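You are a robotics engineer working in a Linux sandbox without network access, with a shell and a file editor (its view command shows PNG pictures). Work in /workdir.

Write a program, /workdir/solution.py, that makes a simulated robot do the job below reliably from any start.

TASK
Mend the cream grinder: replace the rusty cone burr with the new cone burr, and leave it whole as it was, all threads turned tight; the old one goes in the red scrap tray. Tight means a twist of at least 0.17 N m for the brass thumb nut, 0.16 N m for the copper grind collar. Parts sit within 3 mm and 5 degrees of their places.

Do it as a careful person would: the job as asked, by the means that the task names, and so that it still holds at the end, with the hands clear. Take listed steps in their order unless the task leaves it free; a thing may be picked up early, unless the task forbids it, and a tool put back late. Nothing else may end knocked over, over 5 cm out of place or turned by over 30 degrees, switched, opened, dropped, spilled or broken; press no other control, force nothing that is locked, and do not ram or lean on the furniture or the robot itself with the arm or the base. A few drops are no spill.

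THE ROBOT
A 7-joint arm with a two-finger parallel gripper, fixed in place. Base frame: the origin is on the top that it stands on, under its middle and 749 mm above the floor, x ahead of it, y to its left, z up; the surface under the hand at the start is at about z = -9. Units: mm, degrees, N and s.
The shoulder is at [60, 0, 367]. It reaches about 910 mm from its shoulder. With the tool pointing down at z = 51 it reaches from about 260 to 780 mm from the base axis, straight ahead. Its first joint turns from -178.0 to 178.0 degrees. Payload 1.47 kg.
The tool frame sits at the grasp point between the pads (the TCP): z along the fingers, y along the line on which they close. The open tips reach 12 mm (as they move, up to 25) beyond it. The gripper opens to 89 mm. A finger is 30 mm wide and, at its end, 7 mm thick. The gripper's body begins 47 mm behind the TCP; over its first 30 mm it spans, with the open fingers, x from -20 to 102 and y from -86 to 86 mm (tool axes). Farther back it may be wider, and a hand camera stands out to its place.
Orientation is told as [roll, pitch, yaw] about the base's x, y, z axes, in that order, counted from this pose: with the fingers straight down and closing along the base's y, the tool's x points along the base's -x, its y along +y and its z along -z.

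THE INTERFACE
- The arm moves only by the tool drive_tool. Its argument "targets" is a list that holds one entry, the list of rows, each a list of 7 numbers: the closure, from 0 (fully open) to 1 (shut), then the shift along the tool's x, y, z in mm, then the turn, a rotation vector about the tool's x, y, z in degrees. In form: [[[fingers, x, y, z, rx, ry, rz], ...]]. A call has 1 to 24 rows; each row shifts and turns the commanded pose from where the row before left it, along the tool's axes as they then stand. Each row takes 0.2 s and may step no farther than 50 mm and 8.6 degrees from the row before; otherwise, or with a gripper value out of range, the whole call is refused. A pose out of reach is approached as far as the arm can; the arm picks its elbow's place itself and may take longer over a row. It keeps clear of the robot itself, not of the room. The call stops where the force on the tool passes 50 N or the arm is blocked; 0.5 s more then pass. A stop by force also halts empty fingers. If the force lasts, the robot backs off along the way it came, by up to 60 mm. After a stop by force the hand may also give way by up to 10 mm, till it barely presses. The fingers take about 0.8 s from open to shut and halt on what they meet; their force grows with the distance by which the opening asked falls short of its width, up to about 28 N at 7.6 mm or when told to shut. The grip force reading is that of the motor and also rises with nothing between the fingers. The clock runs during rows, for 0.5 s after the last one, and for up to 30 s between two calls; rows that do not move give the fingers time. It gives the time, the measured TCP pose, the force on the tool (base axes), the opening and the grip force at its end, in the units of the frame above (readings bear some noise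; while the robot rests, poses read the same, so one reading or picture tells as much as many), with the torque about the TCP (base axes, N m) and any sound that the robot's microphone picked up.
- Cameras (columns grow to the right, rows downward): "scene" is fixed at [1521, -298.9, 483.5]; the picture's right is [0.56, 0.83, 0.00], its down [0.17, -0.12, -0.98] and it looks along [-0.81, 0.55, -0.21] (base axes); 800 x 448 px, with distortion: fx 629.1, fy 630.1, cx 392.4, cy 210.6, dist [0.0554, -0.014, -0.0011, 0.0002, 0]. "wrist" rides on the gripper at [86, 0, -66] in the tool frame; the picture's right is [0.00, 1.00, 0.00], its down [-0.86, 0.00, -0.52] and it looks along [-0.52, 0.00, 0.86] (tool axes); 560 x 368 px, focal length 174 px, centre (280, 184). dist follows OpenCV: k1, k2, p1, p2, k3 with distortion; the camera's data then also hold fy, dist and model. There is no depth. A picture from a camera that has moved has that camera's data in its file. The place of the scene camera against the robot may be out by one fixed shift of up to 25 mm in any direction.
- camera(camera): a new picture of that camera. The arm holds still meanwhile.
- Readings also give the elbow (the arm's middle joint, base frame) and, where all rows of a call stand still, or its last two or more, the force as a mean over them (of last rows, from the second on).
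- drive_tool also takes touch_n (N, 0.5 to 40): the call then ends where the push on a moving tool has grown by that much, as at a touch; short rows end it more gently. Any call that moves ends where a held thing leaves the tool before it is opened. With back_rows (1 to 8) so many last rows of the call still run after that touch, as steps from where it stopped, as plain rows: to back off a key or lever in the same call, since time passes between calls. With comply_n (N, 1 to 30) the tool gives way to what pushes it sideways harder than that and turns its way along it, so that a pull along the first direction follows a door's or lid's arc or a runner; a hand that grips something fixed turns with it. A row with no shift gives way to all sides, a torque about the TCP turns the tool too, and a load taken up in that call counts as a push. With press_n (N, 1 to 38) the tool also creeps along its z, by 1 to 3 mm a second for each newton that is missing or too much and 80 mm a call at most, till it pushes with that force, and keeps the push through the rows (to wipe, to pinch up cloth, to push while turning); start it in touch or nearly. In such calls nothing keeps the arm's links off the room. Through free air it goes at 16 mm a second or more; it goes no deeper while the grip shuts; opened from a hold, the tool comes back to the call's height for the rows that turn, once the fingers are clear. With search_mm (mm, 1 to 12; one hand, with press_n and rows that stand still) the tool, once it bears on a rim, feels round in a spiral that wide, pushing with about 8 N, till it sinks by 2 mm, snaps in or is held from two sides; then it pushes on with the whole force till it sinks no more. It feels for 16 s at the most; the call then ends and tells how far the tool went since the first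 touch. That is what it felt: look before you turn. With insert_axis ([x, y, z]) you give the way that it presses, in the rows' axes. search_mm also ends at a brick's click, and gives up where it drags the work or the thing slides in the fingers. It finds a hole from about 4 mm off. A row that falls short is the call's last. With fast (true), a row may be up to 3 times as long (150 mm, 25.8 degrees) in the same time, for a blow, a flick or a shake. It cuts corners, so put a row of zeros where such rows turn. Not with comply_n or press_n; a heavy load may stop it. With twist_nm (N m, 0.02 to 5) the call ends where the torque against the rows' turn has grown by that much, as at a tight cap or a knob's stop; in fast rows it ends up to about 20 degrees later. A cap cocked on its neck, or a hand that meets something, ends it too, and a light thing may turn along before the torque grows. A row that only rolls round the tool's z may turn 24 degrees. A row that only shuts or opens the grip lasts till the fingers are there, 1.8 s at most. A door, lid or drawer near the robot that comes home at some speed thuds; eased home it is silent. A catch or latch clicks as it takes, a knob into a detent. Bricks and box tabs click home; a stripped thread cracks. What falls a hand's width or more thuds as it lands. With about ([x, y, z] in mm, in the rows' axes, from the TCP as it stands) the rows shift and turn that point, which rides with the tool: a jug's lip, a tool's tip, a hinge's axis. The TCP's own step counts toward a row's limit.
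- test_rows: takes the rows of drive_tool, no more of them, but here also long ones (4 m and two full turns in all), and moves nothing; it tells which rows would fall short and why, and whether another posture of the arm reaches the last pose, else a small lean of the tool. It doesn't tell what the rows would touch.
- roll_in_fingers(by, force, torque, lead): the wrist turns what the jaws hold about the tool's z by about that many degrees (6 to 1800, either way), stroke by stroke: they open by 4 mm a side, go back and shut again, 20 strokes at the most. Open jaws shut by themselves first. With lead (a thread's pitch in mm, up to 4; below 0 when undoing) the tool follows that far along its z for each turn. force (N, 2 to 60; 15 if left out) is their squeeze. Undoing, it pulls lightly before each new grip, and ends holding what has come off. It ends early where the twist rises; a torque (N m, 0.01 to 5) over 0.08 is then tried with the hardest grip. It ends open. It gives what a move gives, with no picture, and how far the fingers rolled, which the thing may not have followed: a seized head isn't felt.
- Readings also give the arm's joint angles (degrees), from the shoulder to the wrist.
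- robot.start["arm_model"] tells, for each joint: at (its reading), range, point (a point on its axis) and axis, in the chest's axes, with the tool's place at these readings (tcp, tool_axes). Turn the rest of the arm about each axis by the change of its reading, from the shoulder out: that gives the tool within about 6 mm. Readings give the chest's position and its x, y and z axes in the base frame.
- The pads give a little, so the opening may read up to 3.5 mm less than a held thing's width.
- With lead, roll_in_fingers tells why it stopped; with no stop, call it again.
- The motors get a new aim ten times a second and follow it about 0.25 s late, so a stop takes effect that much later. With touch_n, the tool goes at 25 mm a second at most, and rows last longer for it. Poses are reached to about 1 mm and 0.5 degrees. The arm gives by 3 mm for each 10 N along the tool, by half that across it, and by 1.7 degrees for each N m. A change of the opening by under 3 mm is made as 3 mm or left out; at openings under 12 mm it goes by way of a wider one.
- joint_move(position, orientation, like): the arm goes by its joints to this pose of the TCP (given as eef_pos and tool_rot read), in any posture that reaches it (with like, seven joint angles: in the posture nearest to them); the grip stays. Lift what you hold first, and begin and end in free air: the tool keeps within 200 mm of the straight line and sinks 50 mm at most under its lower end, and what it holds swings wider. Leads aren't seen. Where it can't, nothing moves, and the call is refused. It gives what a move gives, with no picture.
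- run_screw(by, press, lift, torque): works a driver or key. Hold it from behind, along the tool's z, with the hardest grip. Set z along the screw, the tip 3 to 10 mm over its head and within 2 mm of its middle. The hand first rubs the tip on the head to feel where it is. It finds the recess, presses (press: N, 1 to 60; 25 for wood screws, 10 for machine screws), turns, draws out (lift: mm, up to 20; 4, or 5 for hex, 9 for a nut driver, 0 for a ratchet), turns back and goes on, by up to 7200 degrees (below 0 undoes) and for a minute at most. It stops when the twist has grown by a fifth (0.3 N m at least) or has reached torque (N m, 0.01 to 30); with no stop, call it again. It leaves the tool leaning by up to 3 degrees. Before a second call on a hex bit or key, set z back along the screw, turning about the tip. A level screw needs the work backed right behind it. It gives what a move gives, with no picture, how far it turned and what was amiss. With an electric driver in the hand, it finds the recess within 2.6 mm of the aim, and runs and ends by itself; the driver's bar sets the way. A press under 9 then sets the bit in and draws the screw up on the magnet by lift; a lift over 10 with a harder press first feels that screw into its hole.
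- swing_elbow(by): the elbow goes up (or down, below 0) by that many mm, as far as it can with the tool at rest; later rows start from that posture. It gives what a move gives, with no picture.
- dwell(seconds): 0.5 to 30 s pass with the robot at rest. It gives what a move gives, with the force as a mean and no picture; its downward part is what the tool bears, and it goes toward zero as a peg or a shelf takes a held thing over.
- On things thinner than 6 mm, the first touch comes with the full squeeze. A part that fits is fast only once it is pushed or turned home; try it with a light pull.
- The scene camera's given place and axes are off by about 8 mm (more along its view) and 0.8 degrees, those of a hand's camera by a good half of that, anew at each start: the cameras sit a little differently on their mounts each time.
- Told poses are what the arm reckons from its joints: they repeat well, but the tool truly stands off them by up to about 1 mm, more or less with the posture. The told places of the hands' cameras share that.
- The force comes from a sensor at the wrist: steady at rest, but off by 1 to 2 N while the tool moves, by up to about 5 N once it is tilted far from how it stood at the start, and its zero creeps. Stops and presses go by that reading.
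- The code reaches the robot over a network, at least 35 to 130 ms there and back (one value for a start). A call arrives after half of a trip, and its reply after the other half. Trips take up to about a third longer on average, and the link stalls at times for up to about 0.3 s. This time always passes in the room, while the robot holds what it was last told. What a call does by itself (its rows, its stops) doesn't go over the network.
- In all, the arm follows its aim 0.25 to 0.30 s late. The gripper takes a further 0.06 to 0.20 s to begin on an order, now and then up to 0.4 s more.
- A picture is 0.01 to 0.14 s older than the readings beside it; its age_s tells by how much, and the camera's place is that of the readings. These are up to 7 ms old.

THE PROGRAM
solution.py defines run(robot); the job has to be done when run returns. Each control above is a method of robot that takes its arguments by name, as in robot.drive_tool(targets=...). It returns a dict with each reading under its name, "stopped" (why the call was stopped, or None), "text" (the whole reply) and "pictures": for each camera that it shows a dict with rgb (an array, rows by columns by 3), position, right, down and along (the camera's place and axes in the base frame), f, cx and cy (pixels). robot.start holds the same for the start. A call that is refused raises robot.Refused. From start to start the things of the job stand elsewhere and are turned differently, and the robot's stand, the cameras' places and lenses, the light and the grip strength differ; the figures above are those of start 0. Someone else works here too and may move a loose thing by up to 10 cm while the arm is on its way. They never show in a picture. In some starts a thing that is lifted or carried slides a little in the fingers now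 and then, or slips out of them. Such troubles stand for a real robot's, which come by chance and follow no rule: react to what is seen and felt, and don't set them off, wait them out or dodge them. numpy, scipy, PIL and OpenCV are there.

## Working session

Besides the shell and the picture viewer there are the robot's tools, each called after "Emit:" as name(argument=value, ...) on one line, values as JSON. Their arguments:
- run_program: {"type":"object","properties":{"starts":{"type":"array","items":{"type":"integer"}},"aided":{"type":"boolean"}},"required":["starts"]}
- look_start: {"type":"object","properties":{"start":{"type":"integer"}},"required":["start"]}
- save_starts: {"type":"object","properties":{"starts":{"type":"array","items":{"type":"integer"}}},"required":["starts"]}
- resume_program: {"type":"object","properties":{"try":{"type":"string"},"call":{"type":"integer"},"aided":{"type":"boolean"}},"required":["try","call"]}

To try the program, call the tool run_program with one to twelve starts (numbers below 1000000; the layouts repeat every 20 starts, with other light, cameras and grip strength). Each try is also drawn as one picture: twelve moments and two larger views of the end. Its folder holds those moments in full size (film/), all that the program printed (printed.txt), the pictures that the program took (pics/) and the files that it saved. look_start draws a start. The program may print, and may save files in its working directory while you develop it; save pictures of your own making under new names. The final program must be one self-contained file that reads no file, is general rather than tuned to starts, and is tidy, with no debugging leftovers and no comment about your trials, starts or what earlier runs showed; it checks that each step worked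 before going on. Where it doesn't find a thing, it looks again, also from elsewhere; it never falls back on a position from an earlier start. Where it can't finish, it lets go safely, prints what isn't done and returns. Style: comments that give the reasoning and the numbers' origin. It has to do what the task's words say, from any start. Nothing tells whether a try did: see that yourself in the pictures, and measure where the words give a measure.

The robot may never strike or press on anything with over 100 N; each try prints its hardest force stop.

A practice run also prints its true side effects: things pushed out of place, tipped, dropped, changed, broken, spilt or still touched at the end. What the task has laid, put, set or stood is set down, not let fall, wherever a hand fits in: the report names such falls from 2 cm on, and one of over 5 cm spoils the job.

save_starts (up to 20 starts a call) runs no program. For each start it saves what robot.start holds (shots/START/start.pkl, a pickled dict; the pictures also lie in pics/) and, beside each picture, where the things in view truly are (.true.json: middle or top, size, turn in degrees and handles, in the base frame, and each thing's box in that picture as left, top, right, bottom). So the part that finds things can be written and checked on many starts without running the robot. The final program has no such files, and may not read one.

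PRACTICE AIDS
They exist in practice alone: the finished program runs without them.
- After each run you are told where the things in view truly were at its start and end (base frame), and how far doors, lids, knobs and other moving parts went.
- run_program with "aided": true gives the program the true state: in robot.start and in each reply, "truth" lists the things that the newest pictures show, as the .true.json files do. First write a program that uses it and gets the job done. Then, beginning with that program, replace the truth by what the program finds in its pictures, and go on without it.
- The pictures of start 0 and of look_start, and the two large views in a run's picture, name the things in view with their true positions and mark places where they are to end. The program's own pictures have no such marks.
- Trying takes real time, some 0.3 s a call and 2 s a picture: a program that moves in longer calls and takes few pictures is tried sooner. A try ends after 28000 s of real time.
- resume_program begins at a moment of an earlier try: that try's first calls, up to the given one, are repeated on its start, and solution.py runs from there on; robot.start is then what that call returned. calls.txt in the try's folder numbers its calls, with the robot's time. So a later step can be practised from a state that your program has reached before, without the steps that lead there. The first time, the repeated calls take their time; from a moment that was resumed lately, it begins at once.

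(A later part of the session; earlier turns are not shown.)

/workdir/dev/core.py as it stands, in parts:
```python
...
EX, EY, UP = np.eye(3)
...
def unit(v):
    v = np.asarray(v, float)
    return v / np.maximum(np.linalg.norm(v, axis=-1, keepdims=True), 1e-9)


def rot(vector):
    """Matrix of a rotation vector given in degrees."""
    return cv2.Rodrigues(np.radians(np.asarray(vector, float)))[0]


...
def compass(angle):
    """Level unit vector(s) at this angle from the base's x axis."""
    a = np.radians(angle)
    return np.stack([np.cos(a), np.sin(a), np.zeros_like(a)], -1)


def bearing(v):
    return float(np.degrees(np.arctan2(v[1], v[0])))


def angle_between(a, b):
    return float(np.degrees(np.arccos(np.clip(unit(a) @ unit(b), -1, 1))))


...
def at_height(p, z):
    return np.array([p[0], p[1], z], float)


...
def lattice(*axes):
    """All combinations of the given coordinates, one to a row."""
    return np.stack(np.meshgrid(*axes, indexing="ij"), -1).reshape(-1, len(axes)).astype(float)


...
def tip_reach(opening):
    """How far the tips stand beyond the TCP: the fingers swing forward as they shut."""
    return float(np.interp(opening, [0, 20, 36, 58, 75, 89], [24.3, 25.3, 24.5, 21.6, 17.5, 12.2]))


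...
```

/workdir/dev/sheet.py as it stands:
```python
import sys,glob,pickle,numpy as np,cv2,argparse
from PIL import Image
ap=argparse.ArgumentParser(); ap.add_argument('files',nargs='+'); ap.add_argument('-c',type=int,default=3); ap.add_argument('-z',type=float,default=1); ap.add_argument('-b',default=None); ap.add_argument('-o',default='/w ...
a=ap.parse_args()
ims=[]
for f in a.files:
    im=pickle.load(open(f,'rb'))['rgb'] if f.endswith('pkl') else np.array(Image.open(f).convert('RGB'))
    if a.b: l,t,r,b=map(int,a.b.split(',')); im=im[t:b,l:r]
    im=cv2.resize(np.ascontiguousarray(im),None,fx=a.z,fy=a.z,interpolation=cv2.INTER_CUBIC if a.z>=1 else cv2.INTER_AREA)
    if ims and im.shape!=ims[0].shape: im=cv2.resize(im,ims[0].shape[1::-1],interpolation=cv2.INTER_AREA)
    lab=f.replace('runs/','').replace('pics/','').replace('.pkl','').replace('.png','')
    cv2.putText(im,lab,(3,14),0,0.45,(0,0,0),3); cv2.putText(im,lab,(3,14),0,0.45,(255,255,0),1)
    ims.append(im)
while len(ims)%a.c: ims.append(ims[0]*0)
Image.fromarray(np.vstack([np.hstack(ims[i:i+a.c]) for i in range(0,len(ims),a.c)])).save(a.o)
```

```bash
cd /workdir && ls runs/00[2-5]_start4/*.pkl | sed 's/runs\///' | tr '\n' ' '; python3 -c "
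import pickle,glob
P=pickle.load(open(sorted(glob.glob('runs/003_start4/*.pkl'))[3],'rb')); print(P.keys()); print({k:v for k,v in P.items() if k not in('rgb',)})"
```

```text
002_start4/p001_wrist.pkl 002_start4/p002_wrist.pkl 002_start4/p003_scene.pkl 002_start4/p004_wrist.pkl 002_start4/p005_wrist.pkl 002_start4/p006_wrist.pkl 002_start4/p007_wrist.pkl 002_start4/p008_wrist.pkl 002_start4/p009_wrist.pkl 002_start4/p010_wrist.pkl 002_start4/p011_wrist.pkl 002_start4/p012_scene.pkl 002_start4/p013_wrist.pkl 003_start4/p001_leaf.pkl 003_start4/p002_leaf.pkl 003_start4/p003_over.pkl 003_start4/p004_grip.pkl 003_start4/p005_lift.pkl 003_start4/p006_scene.pkl 003_start4/p007_scene.pkl 003_start4/p008_parked.pkl 003_start4/p009_over.pkl 003_start4/p010_grip.pkl 003_start4/p011_lift.pkl 003_start4/p012_scene.pkl 003_start4/p013_scene.pkl 003_start4/p014_parked.pkl 003_start4/p015_over.pkl 003_start4/p016_grip.pkl 003_start4/p017_lift.pkl 003_start4/p018_scene.pkl 003_start4/p019_scene.pkl 003_start4/p020_parked.pkl 003_start4/p021_over.pkl 003_start4/p022_scene.pkl 003_start4/p023_over.pkl 004_start4/p001_wrist.pkl 004_start4/p002_wrist.pkl 004_start4/p003_scene.pkl 004_start4/p004_wrist.pkl 004_start4/p005_scene.pkl 005_start4/p001_collar.pkl 005_start4/p002_ring.pkl 005_start4/p003_ringheld.pkl 005_start4/p004_scene.pkl 005_start4/p005_ring.pkl 005_start4/p006_nut.pkl 005_start4/p007_scene.pkl 005_start4/p008_nutheld.pkl 005_start4/p009_scene.pkl 005_start4/p010_nut.pkl 005_start4/p011_rusty.pkl 005_start4/p012_scene.pkl 005_start4/p013_rustyheld.pkl 005_start4/p014_scene.pkl 005_start4/p015_tray.pkl 005_start4/p016_bare.pkl 005_start4/p017_scene.pkl 005_start4/p018_bare.pkl dict_keys(['position', 'right', 'down', 'along', 'f', 'cx', 'cy', 'age_s', 'rgb', 'p', 'R', 'truth',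 'opening'])
{'position': array([580.2, 209.9, 339.1]), 'right': array([ 0.0046, -1.    ,  0.0014]), 'down': array([-0.8568, -0.0032,  0.5157]), 'along': array([-0.5157, -0.0036, -0.8568]), 'f': 173.7, 'cx': 280.0, 'cy': 184.0, 'age_s': 0.042, 'p': array([493.9, 209.8, 272. ]), 'R': array([[ 9.99986292e-01,  5.23595586e-03,  9.13847620e-06],
       [ 5.23596383e-03, -9.99984769e-01, -1.74530444e-03],
       [ 0.00000000e+00,  1.74532837e-03, -9.99998477e-01]]), 'truth': [{'name': 'cream grinder', 'centre': [483.0, 195.0, 85.0], 'size': [116.0, 162.0, 182.0], 'yaw': -38.0, 'tilt': 0, 'foot_top_z': [-6.0, 176.0]}, {'name': 'new cone burr', 'centre': [710.0, 272.0, 21.0], 'size': [31.0, 31.0, 30.0], 'yaw': -136.0, 'tilt': 0, 'foot_top_z': [6.0, 36.0]}, {'name': 'dosing hopper', 'centre': [495.0, 210.0, 184.0], 'size': [58.0, 58.0, 45.0], 'yaw': -37.0, 'tilt': 0, 'foot_top_z': [162.0, 207.0]}, {'name': 'bellows', 'centre': [495.0, 210.0, 219.0], 'size': [58.0, 58.0, 42.0], 'yaw': -38.0, 'tilt': 0, 'foot_top_z': [198.0, 240.0]}, {'name': 'bellows lid', 'centre': [494.0, 211.0, 246.0], 'size': [58.0, 58.0, 29.0], 'yaw': -37.0, 'tilt': 0, 'foot_top_z': [232.0, 261.0]}, {'name': 'copper grind collar', 'centre': [495.0, 210.0, 154.0], 'size': [59.0, 59.0, 34.0], 'yaw': -38.0, 'tilt': 0, 'foot_top_z': [137.0, 171.0]}, {'name': 'red scrap tray', 'top': [271.0, 275.0, -2.0], 'size': [128.0, 98.0], 'yaw': -10.0}, {'name': 'spare part card', 'centre': [711.0, 233.0, 6.0], 'size': [100.0, 80.0, 24.0], 'yaw': -8.0, 'tilt': 0, 'foot_top_z': [-6.0, 18.0]}, {'name': 'red scrap tray', 'centre': [271.0, 275.0, 6.0], 'size': [140.0, 110.0, 25.0], 'yaw': -10.0, 'tilt': 0, 'foot_top_z': [-6.0, 19.0]}, {'name': 'red t-shirt', 'centre': [506.0, 544.0, 16.0], 'corners': [[489.0, 654.0, 4.0], [383.0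, 505.0, -1.0], [509.0, 433.0, 9.0], [601.0, 536.0, 10.0]], 'top_z': 59.0, 'own_corners': [[522.0, 492.0, -3.0], [500.0, 549.0, -5.0], [571.0, 569.0, -5.0], [386.0, 516.0, -5.0]], 'lies_open': 0.22, 'neck': [477.0, 594.0, -4.0]}], 'opening': 17.7}
```

```bash
cd /workdir/runs && python3 ../dev/sheet.py 003_start4/p003_over.pkl 003_start4/p005_lift.pkl 003_start4/p008_parked.pkl 003_start4/p009_over.pkl 003_start4/p011_lift.pkl 003_start4/p015_over.pkl 003_start4/p017_lift.pkl 003_start4/p020_parked.pkl 003_start4/p021_over.pkl 003_start4/p023_over.pkl 004_start4/p001_wrist.pkl 004_start4/p002_wrist.pkl 004_start4/p004_wrist.pkl 005_start4/p001_collar.pkl 005_start4/p002_ring.pkl 005_start4/p003_ringheld.pkl 005_start4/p005_ring.pkl 005_start4/p006_nut.pkl 005_start4/p008_nutheld.pkl 005_start4/p010_nut.pkl 005_start4/p011_rusty.pkl 005_start4/p013_rustyheld.pkl 005_start4/p016_bare.pkl 005_start4/p018_bare.pkl -c 6 -z 2 -b 205,125,355,275
```

```text
(no output)
```

View /workdir/v/s.png

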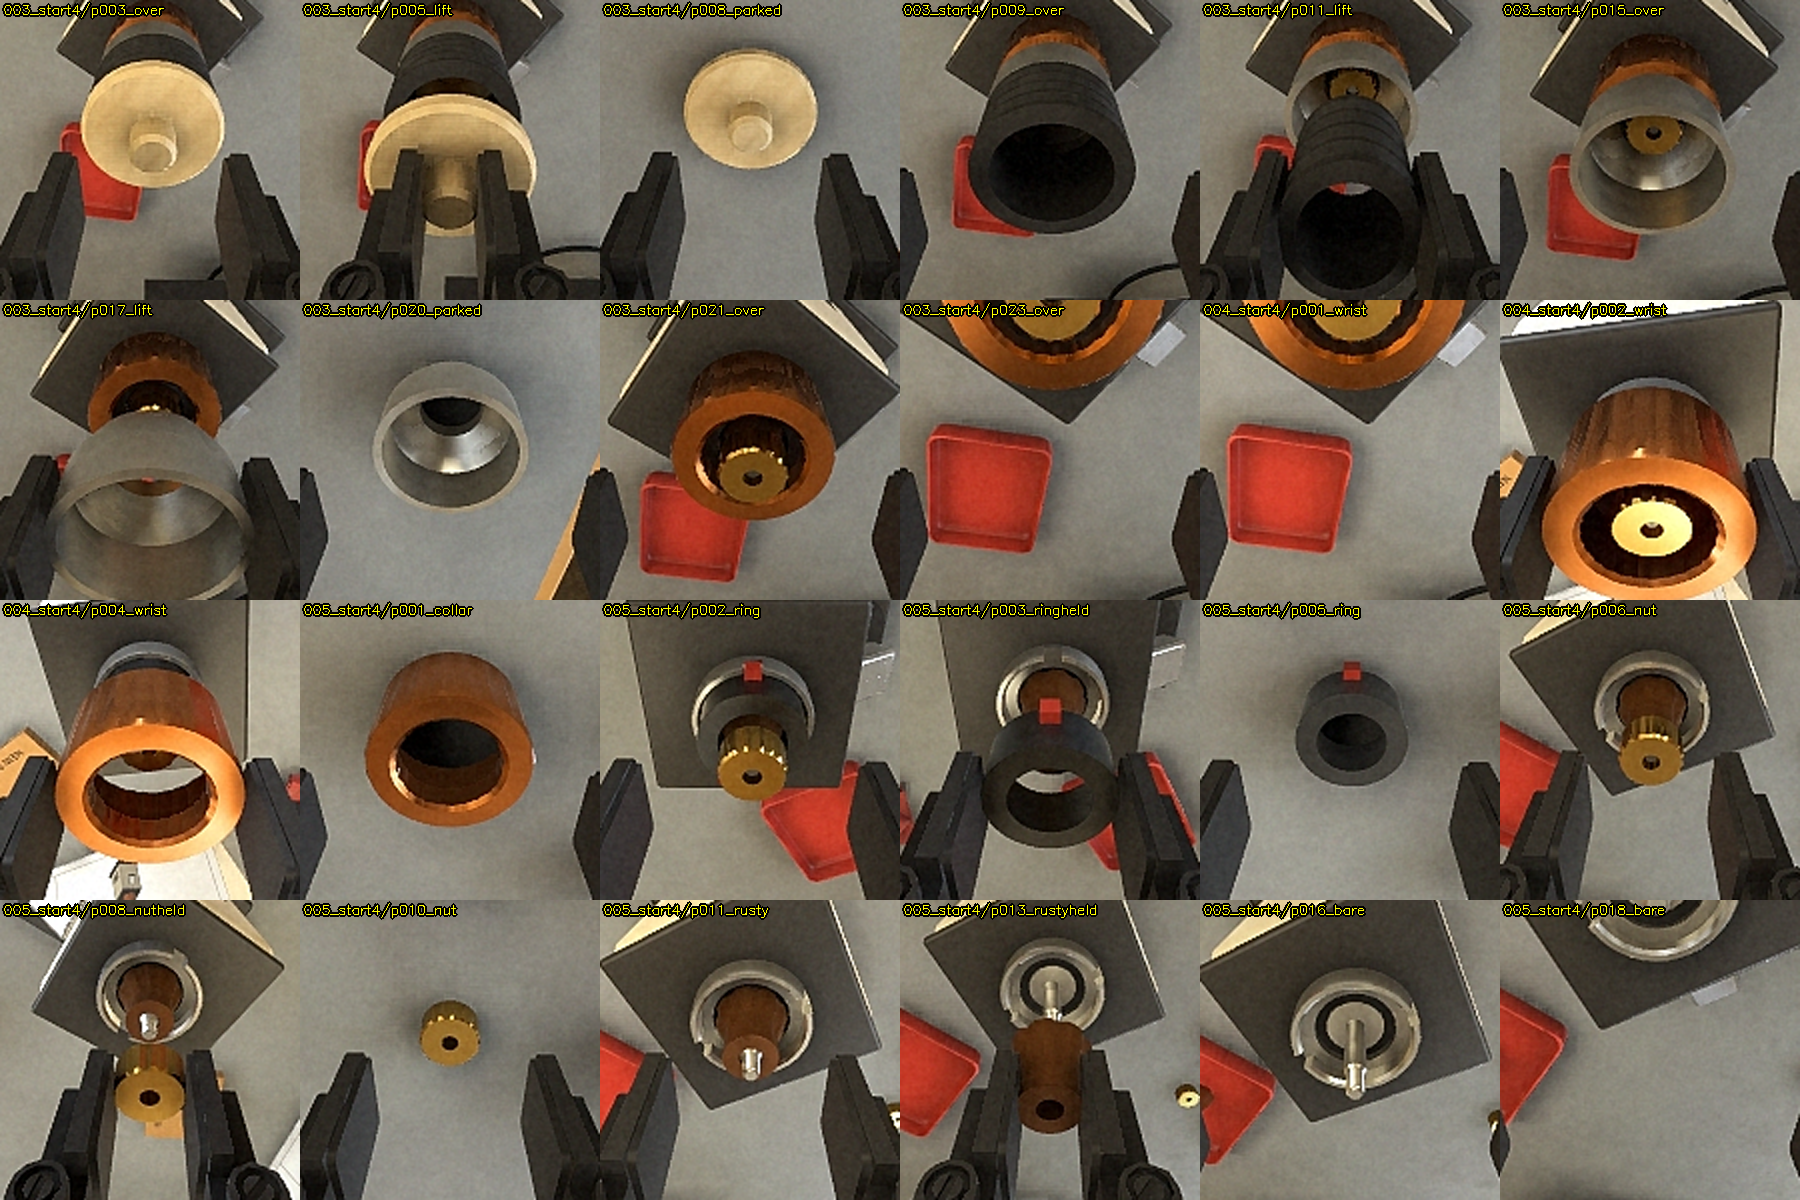

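```bash
cd /workdir/runs && python3 ../dev/sheet.py 010_start1/p01[0-4]*.pkl 010_start2/p01[0-4]*.pkl 010_start7/p01[0-4]*.pkl 011_start16/p01[0-4]*.pkl -c 5 -z 4 -b 240,100,320,180
```

```text
(no output)
```

View /workdir/v/s.png

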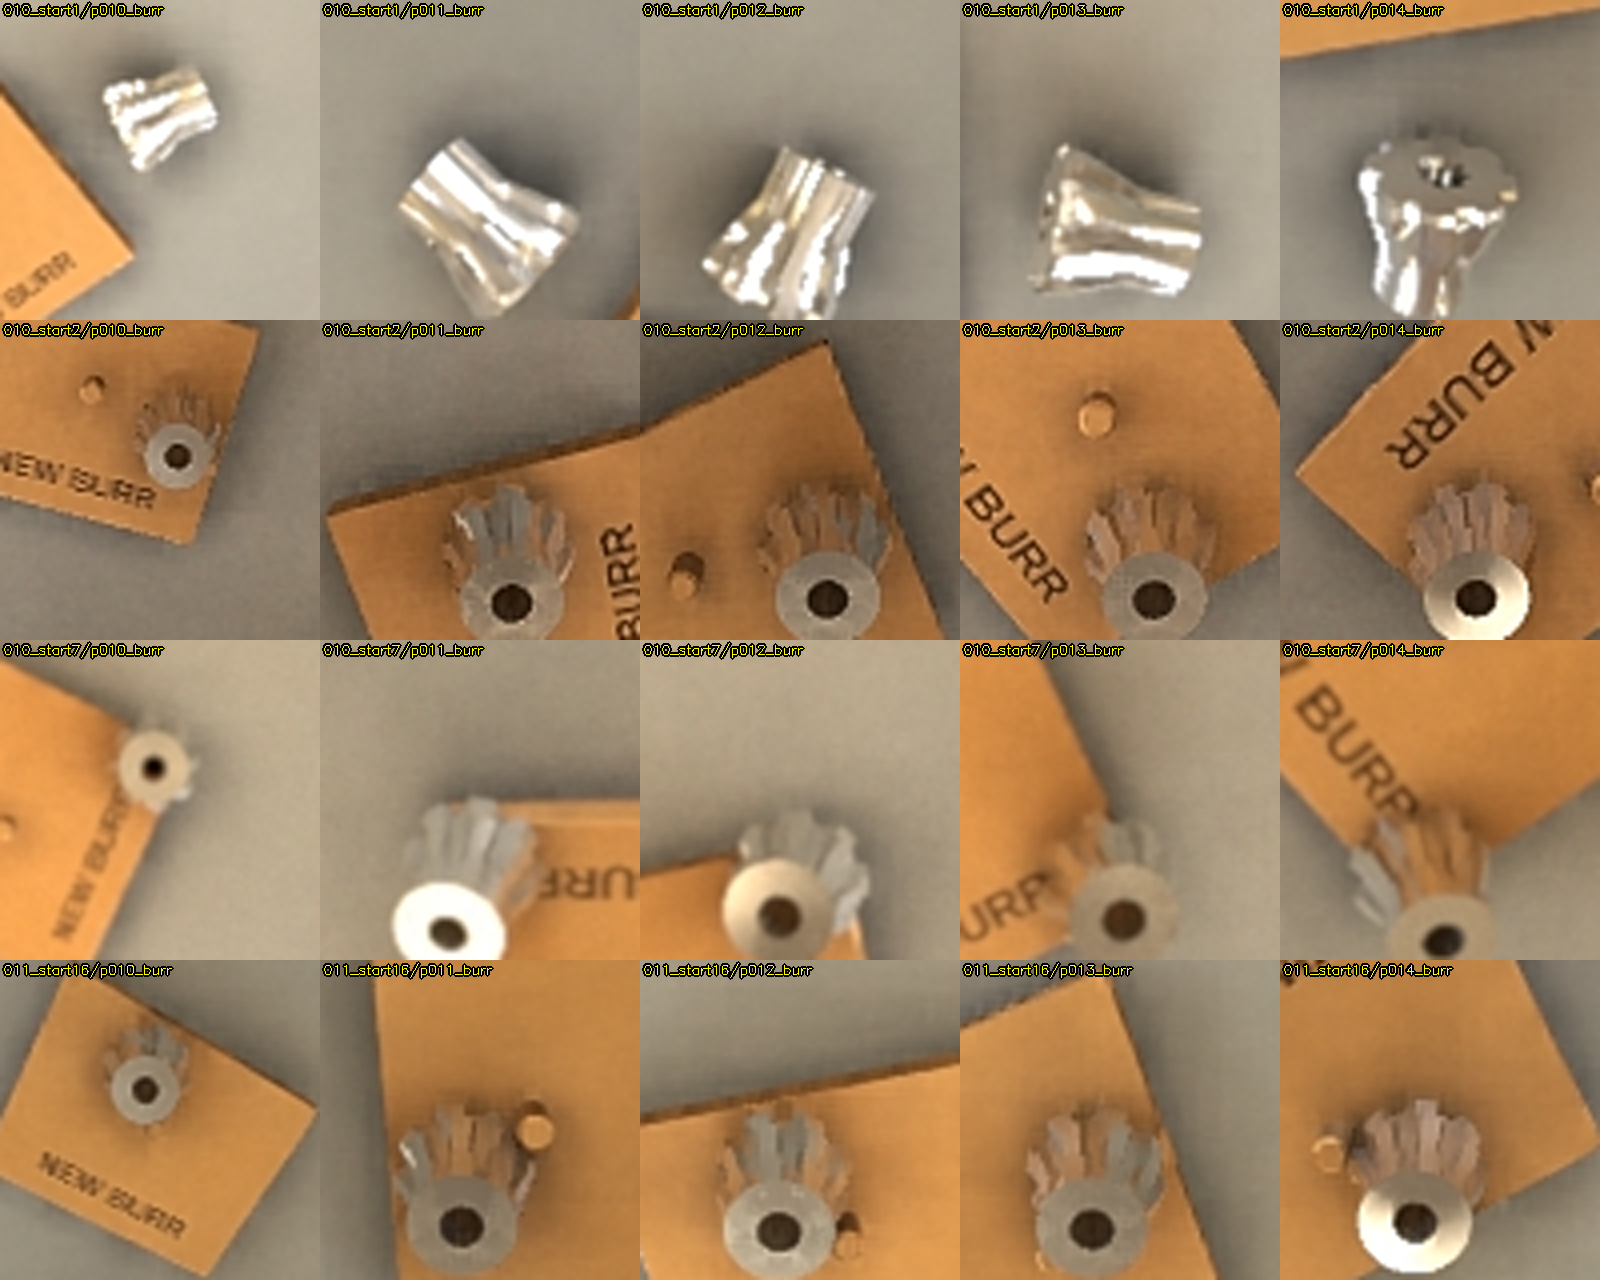

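```bash
mkdir -p /workdir/dev/src && cd /workdir/dev && cat > src/20_vision.py <<'EOF'
# ---------------------------------------------------------------- pictures and round shapes

def sample(image, pixels, method=cv2.INTER_LINEAR):
    """The image's values at any array of (column, row) places; zero outside it."""
    flat = pixels.reshape(-1, 2).astype(np.float32)
    padded = np.resize(flat, (len(flat) // 1024 + 1, 1024, 2))
    values = cv2.remap(image, padded, None, method).reshape(-1, *image.shape[2:])
    return values[:len(flat)].reshape(pixels.shape[:-1] + image.shape[2:])


class View:
    """A picture together with the place of its camera."""

    def __init__(self, picture, mount=np.zeros(6), arm=None):
        self.picture = picture
        self.rgb = np.asarray(picture["rgb"], np.float32)
        self.remount(mount)
        self.open = np.zeros(self.rgb.shape[:2], np.float32)  # 1 where the hand hides nothing
        self.open[2:-2, 2:-2] = 1
        if arm is not None:
            self.mask_hand(arm)
        smooth = cv2.GaussianBlur(self.rgb, (0, 0), 0.6)
        self.dx = cv2.Scharr(smooth, cv2.CV_32F, 1, 0) / 32
        self.dy = cv2.Scharr(smooth, cv2.CV_32F, 0, 1) / 32
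        xx, yy, xy = (self.dx ** 2).sum(-1), (self.dy ** 2).sum(-1), (self.dx * self.dy).sum(-1)
        # Most of a picture is plain, so a low quantile of the slopes is its grain.
        self.grain = float(np.sqrt(np.quantile(xx + yy, 0.3))) + 0.4
        # Edge directions as doubled angles, of length 1 wherever the edge is clear.
        # Contrast is left out on purpose: on shiny parts it changes with every view.
        self.directions = np.dstack([xx - yy, 2 * xy]) / (xx + yy + (3 * self.grain) ** 2)[..., None]

    def remount(self, mount):
        """Correct the told place by a shift and a turn in the camera's own axes."""
        told = np.column_stack([self.picture[key] for key in ("right", "down", "along")])
        self.eye = np.asarray(self.picture["position"], float) + told @ mount[:3]
        self.axes = told @ rot(mount[3:])

    def mask_hand(self, arm):
        tip, half = tip_reach(arm.opening), arm.opening / 2
        for side in (-1, 1):
            for front, back, inner, outer in ((0, 14, 0, 8), (11, 46, 0, 16), (44, 72, -1, 45)):
                box = lattice([-16, 16], side * (half + np.array([inner, outer])), [tip - front + 1, tip - back])
                corners = self.project(arm.p + box @ arm.axes.T)
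                cv2.fillConvexPoly(self.open, cv2.convexHull(np.rint(corners).astype(np.int32)), 0)
        self.open[-45:] = 0  # the gripper's body

    def project(self, points):
        cam = self.picture
        local = (points - self.eye) @ self.axes
        depth = np.maximum(local[..., 2], 1e-3)
        x, y = np.clip(local[..., 0] / depth, -9, 9), np.clip(local[..., 1] / depth, -9, 9)
        if "dist" in cam:
            k1, k2, p1, p2, k3 = cam["dist"]
            r = np.minimum(x * x + y * y, 1.0)  # the polynomial folds back far outside the picture
            gain = 1 + k1 * r + k2 * r ** 2 + k3 * r ** 3
            x, y = (x * gain + 2 * p1 * x * y + p2 * (r + 2 * x * x),
                    y * gain + 2 * p2 * x * y + p1 * (r + 2 * y * y))
        return np.stack([cam["cx"] + cam["f"] * x, cam["cy"] + cam.get("fy", cam["f"]) * y], -1) - 0.5

    def sees(self, points):
        return sample(self.open, self.project(points)) > 0.99

    def colours(self, points):
        return sample(self.rgb, self.project(points))

    def edge_places(self, points, tangents):
        """Pixels of edge points, and the normals of their edges in the picture."""
        pixels = self.project(points)
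        along = unit(self.project(points + 0.1 * tangents) - pixels)
        return pixels, along[..., ::-1] * [1, -1]

    def nearest_edges(self, pixels, normals, reach):
        """Where an edge of the right direction lies along each normal, and its weight."""
        steps = np.arange(-reach - 1, reach + 1.01, 0.25)
        places = pixels[:, None] + normals[:, None] * steps[:, None]
        dx, dy = sample(self.dx, places, cv2.INTER_CUBIC), sample(self.dy, places, cv2.INTER_CUBIC)
        nx, ny = normals[:, 0, None, None], normals[:, 1, None, None]
        across = np.linalg.norm(dx * nx + dy * ny, axis=-1)
        clear = np.maximum(across - 1.5 * np.linalg.norm(dy * nx - dx * ny, axis=-1), 0)
        peaks = (across == ndimage.maximum_filter1d(across, 5)) & (abs(steps) <= reach)
        merit = peaks * np.sqrt(clear) * np.exp(-(steps / reach) ** 2)
        index = np.arange(len(pixels)), merit.argmax(1)
        crest = np.maximum(across - 0.7 * across[index][:, None], 1e-6)
        crest *= abs(steps - steps[index[1], None]) <= 1
        offsets = (crest * steps).sum(1) / crest.sum(1)
        strength = (peaks * clear)[index] ** 2
        return pixels + normals * offsets[:, None], strength / (strength + (3 * self.grain) ** 2)


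@dataclass
class Pose:
    """Where a round part is: the middle of its foot and the direction of its axis."""
    foot: np.ndarray
    axis: np.ndarray

    @classmethod
    def upright(cls, foot):
        return cls(np.asarray(foot, float), UP)

    @property
    def tilt(self):
        return angle_between(self.axis, UP)

    def at(self, height):
        return self.foot + height * self.axis

    def frame(self):
        side = unit(np.cross(EY if abs(self.axis[1]) < 0.9 else EX, self.axis))
        return np.column_stack([side, np.cross(self.axis, side), self.axis])

    def seen_from(self, p, axes):
        return Pose((self.foot - p) @ axes, self.axis @ axes)

    def carried_by(self, p, axes):
        return Pose(p + axes @ self.foot, axes @ self.axis)


class Shape:
    """A solid of revolution: closed profiles of (radius, height), and the rims that show as edges."""

    CELL = 0.25

    def __init__(self, profiles, rims):
        self.profiles = [np.array(profile, float) for profile in profiles]
        self.rims = np.array(rims, float)
        self.corners = np.vstack(self.profiles)
        self.radius, self.height = self.corners.max(0)
        self.solid = np.zeros((int(self.height / self.CELL) + 5, int(self.radius / self.CELL) + 3), np.uint8)
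        for profile in self.profiles:
            cv2.fillPoly(self.solid, [np.rint(profile / self.CELL + [0, 2]).astype(np.int32)], 1)
        self.solid = cv2.erode(self.solid, np.ones((3, 3), np.uint8))

    def hides(self, points, eye):
        """Which of these points (in the shape's frame) its body hides from the eye."""
        rays = points[:, None] + unit(eye - points)[:, None] * np.arange(0.7, 70, 0.9)[:, None]
        rows = np.rint(rays[..., 2] / self.CELL + 2).astype(int).clip(0, self.solid.shape[0] - 1)
        columns = np.rint(np.hypot(rays[..., 0], rays[..., 1]) / self.CELL).astype(int)
        return self.solid[rows, columns.clip(0, self.solid.shape[1] - 1)].any(1)

    def outline(self, pose, eye, spacing=1.2, around=()):
        """Points and tangents of the edges that show from `eye`, past the (shape, pose) pairs `around`."""
        frame = pose.frame()
        local_eye = (eye - pose.foot) @ frame
        points, tangents = [], []
        for radius, height in self.rims:
            angles = np.linspace(0, 360, max(int(2 * np.pi * radius / spacing), 16), endpoint=False)
            points.append(radius * compass(angles) + height * UP)
            tangents.append(compass(angles + 90))
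        for profile in self.profiles:
            # Profiles run up their outer side, and only that has a silhouette.
            for (r0, h0), (r1, h1) in zip(profile, profile[1:]):
                slope = (r1 - r0) / max(h1 - h0, 1e-6)
                cosine = (r0 + slope * (local_eye[2] - h0)) / max(np.hypot(*local_eye[:2]), 1e-6)
                if h1 - h0 < 3 or abs(cosine) > 0.9:
                    continue
                rises = np.arange(spacing / 2, h1 - h0, spacing)[:, None]
                for side in (-1, 1):
                    out = compass(bearing(local_eye) + side * np.degrees(np.arccos(cosine)))
                    points.append((r0 + slope * rises) * out + (h0 + rises) * UP)
                    tangents.append(np.tile(unit(slope * out + UP), (len(rises), 1)))
        points, tangents = np.vstack(points), np.vstack(tangents)
        shown = ~self.hides(points, local_eye)
        points, tangents = pose.foot + points @ frame.T, tangents @ frame.T
        for shape, place in around:
            shown &= ~shape.hides((points - place.foot) @ place.frame(), (eye - place.foot) @ place.frame())
        return points[shown], tangents[shown]

    def surface(self, pose):
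        """Points on the rims of the whole profile, which span the part's hull."""
        rings = self.corners[:, :1, None] * compass(np.arange(0, 360, 20)) + self.corners[:, 1:, None] * UP
        return pose.foot + rings.reshape(-1, 3) @ pose.frame().T

    def agreement(self, pose, views, shifts=np.zeros((1, 3)), blur=0.0, around=()):
        """How well the pictures' edges follow the outline (0 to 1), for each shift of the pose."""
        total, count = np.zeros(len(shifts)), np.zeros(len(shifts))
        expected = 0
        for view in views:
            points, tangents = self.outline(pose, view.eye, 1.2 + 1.5 * blur, around)
            nx, ny = view.edge_places(points, tangents)[1].T
            field = cv2.GaussianBlur(view.directions, (0, 0), blur) if blur else view.directions
            field = np.dstack([field * view.open[..., None], view.open])
            found = sample(field, view.project(points + shifts[:, None]))
            total += found[..., 0] @ (nx * nx - ny * ny) + found[..., 1] @ (2 * nx * ny)
            count += found[..., 2].sum(1)
            expected += len(points)
        return total / np.maximum(count, 0.6 * expected + 1)

    def matches(self, pose, view, reach, around=()):
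        """Outline points paired with the edges found near them: (points, normals, pixels, weights)."""
        points, tangents = self.outline(pose, view.eye, around=around)
        seen = view.sees(points)
        if not seen.any():
            return points[seen], np.zeros((0, 2)), np.zeros((0, 2)), np.zeros(0)
        pixels, normals = view.edge_places(points[seen], tangents[seen])
        return (points[seen], normals, *view.nearest_edges(pixels, normals, reach))

    def refine(self, pose, views, shifts, turns=(), around=(), reaches=(2.5, 2, 1.5, 1.25)):
        """Fit the pose to the edges. It may change by about the given shift and turn vectors."""
        shifts, turns = np.reshape(shifts, (-1, 3)), np.reshape(turns, (-1, 3))
        start, middle = pose, pose.at(self.height / 2)

        def motion(amounts):
            turn = rot(amounts[len(shifts):] @ turns)
            return middle + amounts[:len(shifts)] @ shifts - turn @ middle, turn

        amounts = np.zeros(len(shifts) + len(turns))
        for reach in reaches:
            shift, turn = motion(amounts)
            pairs = [self.matches(start.carried_by(shift, turn), view, reach, around) for view in views]
            pairs = [((points - shift) @ turn, *rest) for points, *rest in pairs]

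            def errors(trial):
                shift, turn = motion(trial)
                return np.concatenate([trial] + [edge_errors(view, points @ turn.T + shift, *rest, reach)
                                                 for view, (points, *rest) in zip(views, pairs)])

            amounts = least_squares(errors, amounts, max_nfev=12).x
        return start.carried_by(*motion(amounts))


def edge_errors(view, points, normals, pixels, weights, reach):
    """Distances of points from their edges, flattened so that wrong pairs count little."""
    scale = reach / 3.5
    gaps = ((view.project(points) - pixels) * normals).sum(1) / scale
    return np.sign(gaps) * scale * np.sqrt(weights * np.log1p(gaps ** 2))


def calibrate(shape, pose, views, found):
    """How the hand camera sits on its mount, from views of one upright part from many sides.

    `found` holds the part's pose as it appears in each view on its own.
    """
    mount, foot = np.zeros(6), pose.foot
    spread = np.array([4, 4, 6, 0.5, 0.5, 0.5])  # of the mounting, as the maker gives it
    for reach in (2, 1.5, 1.25):
        pairs = [shape.matches(each, view, reach) for view, each in zip(views, found)]

        def errors(trial):
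            parts = [3 * trial[:6] / spread]
            for view, each, (points, *rest) in zip(views, found, pairs):
                view.remount(trial[:6])
                parts.append(edge_errors(view, points - each.foot + trial[6:], *rest, 6))
            return np.concatenate(parts)

        mount, foot = np.split(least_squares(errors, np.r_[mount, foot]).x, [6])
        for view in views:
            view.remount(mount)
        found = [shape.refine(Pose.upright(foot), [view], np.eye(3), reaches=(reach,)) for view in views]
    return mount, Pose.upright(foot)


EOF
cat > build.sh <<'EOF'
#!/bin/bash
# core.py = all sources; solution.py = all sources + optional extra files
cd /workdir/dev && cat src/[0-9]*.py > core.py
if [ "$1" != "core" ]; then cat core.py "$@" > ../solution.py; fi
EOF
chmod +x build.sh && ./build.sh core
cat > data.py <<'EOF'
import glob,pickle,types,numpy as np,cv2
from PIL import Image
import core
def rundir(i):
    return sorted(glob.glob(f'/workdir/runs/0[01][019]_start{i}'))[-1]
def load(f): return pickle.load(open(f,'rb'))
def pics(i,tag): return [load(f) for f in sorted(glob.glob(rundir(i)+f'/p*_{tag}.pkl'))]
def view(P,mount=np.zeros(6)):
    return core.View(P,mount,types.SimpleNamespace(p=np.array(P['p']),axes=P['R'],opening=P['opening']))
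def crop(v,c,half,zoom,pts=(),label='',mask=False):
    c=np.rint(v.project(np.array(c,float))).astype(int); im=v.rgb*(0.6+0.4*v.open[...,None]) if mask else v.rgb
    im=np.pad(im.astype(np.uint8),((400,400),(400,400),(0,0))); c=np.clip(c,-200,[760,560])
    im=im[c[1]+400-half:c[1]+400+half,c[0]+400-half:c[0]+400+half]
    im=cv2.resize(im,None,fx=zoom,fy=zoom,interpolation=cv2.INTER_CUBIC)
    for P,col in zip(pts,[(0,255,0),(255,0,255),(0,128,255),(255,255,0)]):
        for u in (v.project(P)-c+half+0.5)*zoom-0.5: cv2.circle(im,tuple(np.rint(u).astype(int).tolist()),0 if zoom<5 else 1,col,-1)
    if label: cv2.putText(im,label,(3,14),0,0.45,(0,0,0),3); cv2.putText(im,label,(3,14),0,0.45,(255,255,0),1)
    return im
def grid(ims,c,out='/workdir/v/s.png'):
    ims=list(ims)
    while len(ims)%c: ims.append(ims[0]*0)
    Image.fromarray(np.vstack([np.hstack(ims[i:i+c]) for i in range(0,len(ims),c)])).save(out)
np.set_printoptions(precision=2,suppress=True,linewidth=200)
EOF
cat > t_cal.py <<'EOF'
from core import *; from data import *; import time
LID=Shape([[(0,0),(21,0),(21,7),(29,7),(29,15),(9,15),(9,29),(0,29)]],[(29,7),(29,15),(9,29)])
ims=[];M={}
for i in range(20):
    t=time.time()
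    Ps=pics(i,'high')+pics(i,'cal'); T=Ps[-1]['truth']; L=T['bellows lid']; foot=np.r_[L['centre'][:2],L['foot_top_z'][0]]
    vs=[view(P) for P in Ps]; found=[]
    for v in vs:
        sh=lattice(np.arange(-14,15,1),np.arange(-14,15,1),np.arange(-12,13,4))@np.column_stack([v.axes[:,0],v.axes[:,1],unit(foot-v.eye)]).T
        s=LID.agreement(Pose.upright(foot),[v],sh,blur=0.8)
        found.append(LID.refine(Pose.upright(foot+sh[s.argmax()]),[v],3*np.eye(3)))
    m,p=calibrate(LID,Pose.upright(foot),vs,found); M[i]=m
    res=np.array([LID.refine(p,[v],np.eye(3)[:2]).foot-p.foot for v in vs])
    print(i,m,p.foot-foot,'rms',res[:3].std(0)[:2],res[3:].std(0)[:2],LID.agreement(p,vs),round(time.time()-t,1))
    if i in(4,7): ims+=[crop(v,p.at(15),55,4,[LID.outline(p,v.eye)[0]],mask=True) for v in vs[3:7]]
grid(ims,4); pickle.dump(M,open('mounts.pkl','wb'))
EOF
python3 t_cal.py
```

```text
0 [ 5.33 -3.74 -0.23 -0.13 -0.26 -0.53] [-0.53 -0.84 -1.98] rms [0.16 0.13] [0.07 0.14] [0.87] 1.3
1 [ 1.18  2.31  1.74 -0.56 -0.36  0.2 ] [-0.08 -0.01 -1.33] rms [0.12 0.1 ] [0.13 0.16] [0.89] 1.1
2 [-6.71 -0.04 -4.64 -0.35 -0.08 -0.4 ] [-0.4   0.9  -1.19] rms [0.16 0.04] [0.2 0.1] [0.88] 1.1
3 [-1.11 -1.17  0.1  -0.12  0.15 -0.01] [ 0.18  0.55 -1.67] rms [0.02 0.17] [0.08 0.1 ] [0.84] 1.1
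4 [ 0.14  3.96  6.92 -0.03 -0.42 -0.53] [ 0.41 -1.03 -1.91] rms [0.05 0.16] [0.09 0.07] [0.86] 1.0
5 [ 0.03  1.55  8.45 -0.26  0.57 -0.28] [ 0.29 -0.41 -1.51] rms [0.29 0.13] [0.15 0.1 ] [0.89] 1.1
6 [ 4.81 -2.61  4.52 -0.05 -0.34  0.04] [-0.94  0.52 -2.2 ] rms [0.08 0.15] [0.04 0.09] [0.85] 1.1
7 [ 1.68 -3.39  5.55 -0.19  0.15  0.31] [ 1.42 -0.15 -1.76] rms [0.2  0.16] [0.1  0.12] [0.86] 1.2
8 [-1.9  -0.09  3.6  -0.16  0.23  0.52] [-0.72  0.12 -0.9 ] rms [0.2  0.05] [0.1  0.17] [0.88] 1.1
9 [-0.51  2.42 -4.46  0.19 -0.43 -0.11] [-0.36 -0.15 -1.04] rms [0.19 0.18] [0.11 0.1 ] [0.88] 1.1
10 [ 0.45 -1.61  3.47 -0.31 -0.03 -0.22] [ 0.02 -0.69 -0.04] rms [0.1  0.05] [0.1  0.18] [0.87] 1.1
11 [ 1.79 -3.34 -6.15 -0.07 -0.28 -0.05] [-1.7  -0.36 -1.23] rms [0.06 0.14] [0.09 0.14] [0.84] 1.1
12 [-1.43  1.68 -7.11 -0.43 -0.52  0.09] [ 0.44  0.31 -0.85] rms [0.13 0.05] [0.13 0.19] [0.9] 1.1
13 [-0.93 -3.28  6.75  0.16 -0.08  0.53] [ 0.24 -0.13 -1.7 ] rms [0.25 0.03] [0.15 0.1 ] [0.89] 1.1
14 [ 0.88  5.56  1.87 -0.46 -0.01 -0.08] [ 0.2   0.36 -1.88] rms [0.23 0.16] [0.12 0.14] [0.86] 1.1
15 [-0.74 -5.78 -2.76  0.71  0.08  0.29] [-0.58 -0.71 -1.52] rms [0.29 0.69] [0.15 0.06] [0.85] 1.2
16 [ 3.82  1.82  4.31 -0.12  0.   -0.12] [-0.88 -0.22 -1.88] rms [0.04 0.12] [0.08 0.09] [0.89] 1.1
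17 [ 1.   -5.22  1.17 -0.52 -0.15  0.04] [ 0.27 -0.78 -1.07] rms [0.06 0.08] [0.1  0.16] [0.88] 1.1
18 [ 1.99  1.44 -1.64 -0.09  0.62  0.36] [-0.66 -0.51 -0.61] rms [0.08 0.15] [0.16 0.1 ] [0.89] 1.1
19 [-3.26 -1.53  4.75 -0.1   0.3   0.12] [-0.58 -0.52 -0.79] rms [0.08 0.06] [0.19 0.15] [0.88] 1.2
```

View /workdir/v/s.png

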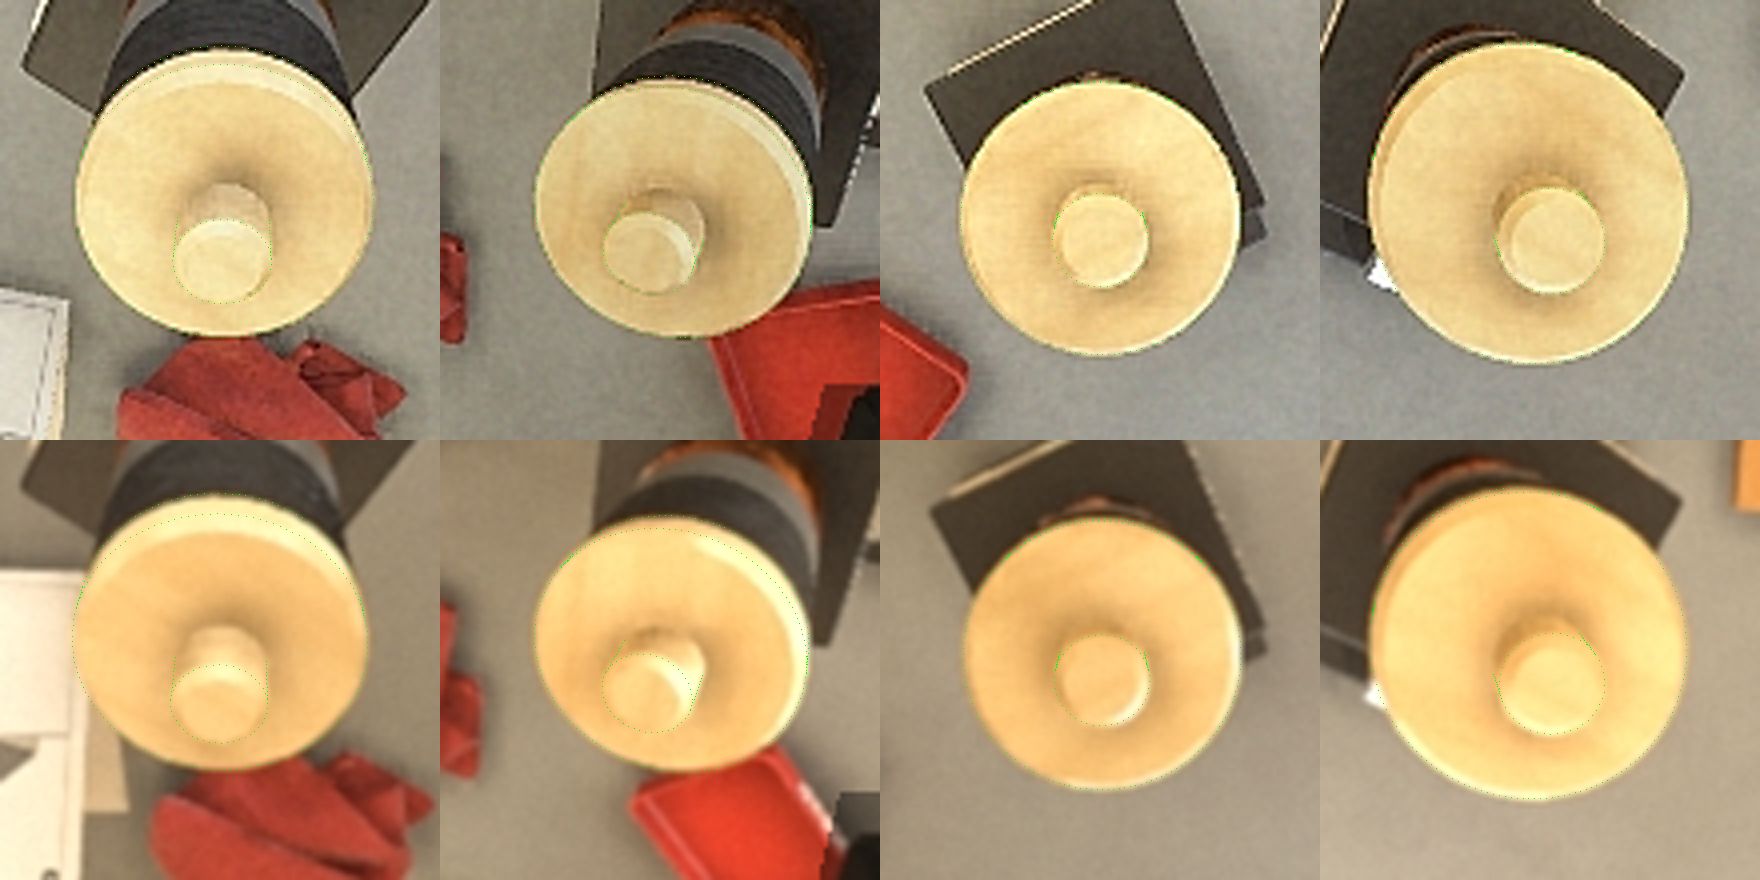

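```bash
cd /workdir/dev && cat > shapes0.py <<'EOF'
from core import *
LID=Shape([[(0,0),(21,0),(21,7),(29,7),(29,13),(27,15),(9,15),(9,27.5),(7.5,29),(0,29)]],[(29,7),(29,13),(27,15),(9,27.5),(9,15)])
BEL=Shape([[(21.5,0),(25.5,0),(25.5,8),(29,8),(29,42),(21.5,42)]],[(29,8),(29,42),(21.5,42)])
HOP=Shape([[(15,0),(18,0),(18,9),(29,9),(29,45),(26,45),(26,22),(15,10)]],[(29,9),(29,45),(26,45),(26,22),(15,10)])
COL=Shape([[(26,0),(29.5,0),(29.5,34),(19,34),(19,24),(26,24)]],[(29.3,0),(29.3,34),(19,34)])
RING=Shape([[(16,0),(21.5,0),(21.5,22),(13.5,22)]],[(21.5,0),(21.5,22),(13.5,22)])
NUT=Shape([[(3,0),(11.7,0),(11.7,13),(3,13)]],[(11.7,0),(11.7,13),(3,13)])
BURR=Shape([[(4.2,0),(15,0),(15,3),(10,19),(10,30),(4.2,30)]],[(15,0),(10,30),(4.2,30),(4.2,0)])
NECK=Shape([[(22,0),(26,0),(26,13),(22,13)],[(0,0),(4,0),(4,30),(3,30),(3,40),(0,40)]],[(26,0),(26,13),(22,13),(15,0),(10.5,0),(3,40)])
EOF
cat > t_rim.py <<'EOF'
from core import *; from data import *; from shapes0 import *
def fit_rims(S,items):
    out=[]
    for r,h in S.rims:
        x=np.array([r,h])
        for reach in (2.,1.5,1.2):
            one=Shape(S.profiles,[(r,h)]); A=[]
            for v,p,ar in items:
                pts,t=one.outline(p,v.eye,around=ar); k=v.sees(pts) if len(pts) else []
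                if not np.any(k): continue
                pts,t=pts[k],t[k]; u=unit((pts-p.at(h))); q=p.at(x[1])+u*x[0]; px,n=v.edge_places(q,t); A.append((v,p,u,n,*v.nearest_edges(px,n,reach)))
            if not A: break
            x=least_squares(lambda y:np.concatenate([0.5*(y-[r,h])]+[edge_errors(v,p.at(y[1])+u*y[0],n,px,w,reach) for v,p,u,n,px,w in A]),x).x
        if A: out.append(f'({r},{h})->({x[0]:.2f},{x[1]:.2f}) w{np.concatenate([a[-1] for a in A]).mean():.2f}')
    return out
if __name__=='__main__':
    M=load('mounts.pkl'); items=[]
    for i in range(0,20,2):
        Ps=pics(i,'cal'); L=Ps[-1]['truth']['bellows lid']; vs=[view(P,M[i]) for P in Ps]
        p=LID.refine(Pose.upright(np.r_[L['centre'][:2],L['foot_top_z'][0]-1]),vs,3*np.eye(3)); items+=[(v,p,()) for v in vs]
    print(fit_rims(LID,items))
    ims=[]; R='/workdir/runs/'; g=np.array([495.4,209.,-6.5])
    for S,f,c in ((BEL,'003_start4/p009_over',g+UP*205),(HOP,'003_start4/p015_over',g+UP*168),(HOP,'003_start4/p020_parked',None),(COL,'003_start4/p021_over',g+UP*143),(COL,'003_start4/p023_over',g+UP*143),(COL,'005_start4/p001_collar',None),(RING,'005_start4/p002_ring',g+UP*144),(RING,'005_start4/p005_ring',None),(NUT,'005_start4/p006_nut',g+UP*172),(NUT,'003_start4/p023_over',g+UP*172),(NUT,'005_start4/p010_nut',None),(BURR,'005_start4/p011_rusty',g+UP*142),(NECK,'005_start4/p016_bare',g+UP*142),(NECK,'005_start4/p018_bare',g+UP*142),(LID,'003_start4/p008_parked',None)):
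        P=load(R+f+'.pkl'); v=view(P,M[4])
        if c is None: c=at_height(P['p'],g[2])
        sh=lattice(np.arange(-20,20.1,.5),np.arange(-20,20.1,.5),[0]); s=S.agreement(Pose.upright(c),[v],sh,blur=0.8)
        p=S.refine(Pose.upright(c+sh[s.argmax()]),[v],3*np.eye(3)[:2]); print(f,p.foot-c,S.agreement(p,[v]),fit_rims(S,[(v,p,())]))
        half=36 if S.radius<23 else 60 if 'p023' in f or 'p018' in f else 45
        ims.append(crop(v,p.at(S.height*.6),half,180//half,[S.outline(p,v.eye)[0]],f))
    grid(ims,5)
EOF
python3 t_rim.py
```

```text
['(29.0,7.0)->(29.04,6.56) w0.74', '(29.0,13.0)->(29.07,12.87) w0.80', '(27.0,15.0)->(27.26,15.95) w0.58', '(9.0,27.5)->(9.07,26.79) w0.55', '(9.0,15.0)->(8.99,14.90) w0.46']
003_start4/p009_over [-0.71  0.27  0.  ] [0.79] ['(29.0,8.0)->(29.11,8.19) w0.63', '(29.0,42.0)->(29.07,42.07) w0.59', '(21.5,42.0)->(21.88,42.16) w0.62']
003_start4/p015_over [-0.59  0.37  0.  ] [0.66] ['(29.0,9.0)->(29.79,10.30) w0.49', '(29.0,45.0)->(29.20,44.89) w0.41', '(26.0,45.0)->(25.86,44.88) w0.74', '(26.0,22.0)->(25.94,22.70) w0.51', '(15.0,10.0)->(14.56,10.66) w0.30']
003_start4/p020_parked [-0.9  -0.01  0.  ] [0.69] ['(29.0,9.0)->(28.37,8.96) w0.21', '(29.0,45.0)->(29.12,44.84) w0.52', '(26.0,45.0)->(25.78,45.00) w0.79', '(26.0,22.0)->(25.90,22.86) w0.49', '(15.0,10.0)->(14.47,9.18) w0.45']
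003_start4/p021_over [0.53 0.11 0.  ] [0.61] ['(29.3,0.0)->(28.99,0.24) w0.35', '(29.3,34.0)->(28.36,35.12) w0.58', '(19.0,34.0)->(18.93,33.06) w0.59']
003_start4/p023_over [-0.66 -0.12  0.  ] [0.67] ['(29.3,34.0)->(29.54,32.24) w0.85', '(19.0,34.0)->(19.25,30.28) w0.88']
005_start4/p001_collar [ 2.84 -0.22  0.  ] [0.7] ['(29.3,0.0)->(29.25,0.92) w0.54', '(29.3,34.0)->(29.21,34.03) w0.57', '(19.0,34.0)->(18.96,32.82) w0.70']
005_start4/p002_ring [ 5.87 -5.69  0.  ] [0.39] ['(21.5,0.0)->(21.69,0.42) w0.43', '(21.5,22.0)->(21.67,22.66) w0.43', '(13.5,22.0)->(13.47,21.68) w0.16']
005_start4/p005_ring [ 1.94 -0.14  0.  ] [0.75] ['(21.5,0.0)->(21.04,-0.63) w0.58', '(21.5,22.0)->(21.66,21.72) w0.62', '(13.5,22.0)->(13.43,21.86) w0.76']
005_start4/p006_nut [0.44 0.11 0.  ] [0.59] ['(11.7,0.0)->(11.89,0.70) w0.47', '(11.7,13.0)->(11.80,12.74) w0.64', '(3.0,13.0)->(3.20,13.78) w0.65']
003_start4/p023_over [0.34 0.13 0.  ] [0.71] ['(11.7,0.0)->(11.21,0.11) w0.40', '(11.7,13.0)->(11.70,12.84) w0.70', '(3.0,13.0)->(3.16,14.90) w0.39']
005_start4/p010_nut [0.93 0.13 0.  ] [0.7] ['(11.7,0.0)->(11.87,0.47) w0.68', '(11.7,13.0)->(11.84,12.23) w0.54', '(3.0,13.0)->(3.10,13.35) w0.79']
005_start4/p011_rusty [-0.2  1.1  0. ] [0.49] ['(15.0,0.0)->(15.57,0.80) w0.59', '(10.0,30.0)->(10.93,30.99) w0.31', '(4.2,30.0)->(4.16,30.86) w0.38', '(4.2,0.0)->(4.15,0.00) w0.01']
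005_start4/p016_bare [ 0.53 -0.02  0.  ] [0.55] ['(26.0,0.0)->(25.84,-0.36) w0.56', '(26.0,13.0)->(25.19,10.78) w0.71', '(22.0,13.0)->(22.74,13.88) w0.53', '(15.0,0.0)->(16.65,3.00) w0.71', '(10.5,0.0)->(12.01,1.01) w0.67', '(3.0,40.0)->(3.05,39.49) w0.70']
005_start4/p018_bare [ 2.58 -1.6   0.  ] [0.42] ['(26.0,0.0)->(26.53,-0.00) w0.22', '(26.0,13.0)->(25.56,12.01) w0.27', '(22.0,13.0)->(22.19,13.83) w0.49', '(15.0,0.0)->(14.36,0.94) w0.42', '(10.5,0.0)->(9.61,-0.00) w0.34', '(3.0,40.0)->(2.86,40.41) w0.30']
003_start4/p008_parked [ 1.02 -0.01  0.  ] [0.81] ['(29.0,7.0)->(29.07,7.52) w0.67', '(29.0,13.0)->(29.17,12.84) w0.88', '(27.0,15.0)->(27.23,15.65) w0.67', '(9.0,27.5)->(9.16,27.21) w0.53', '(9.0,15.0)->(9.27,15.32) w0.51']
```

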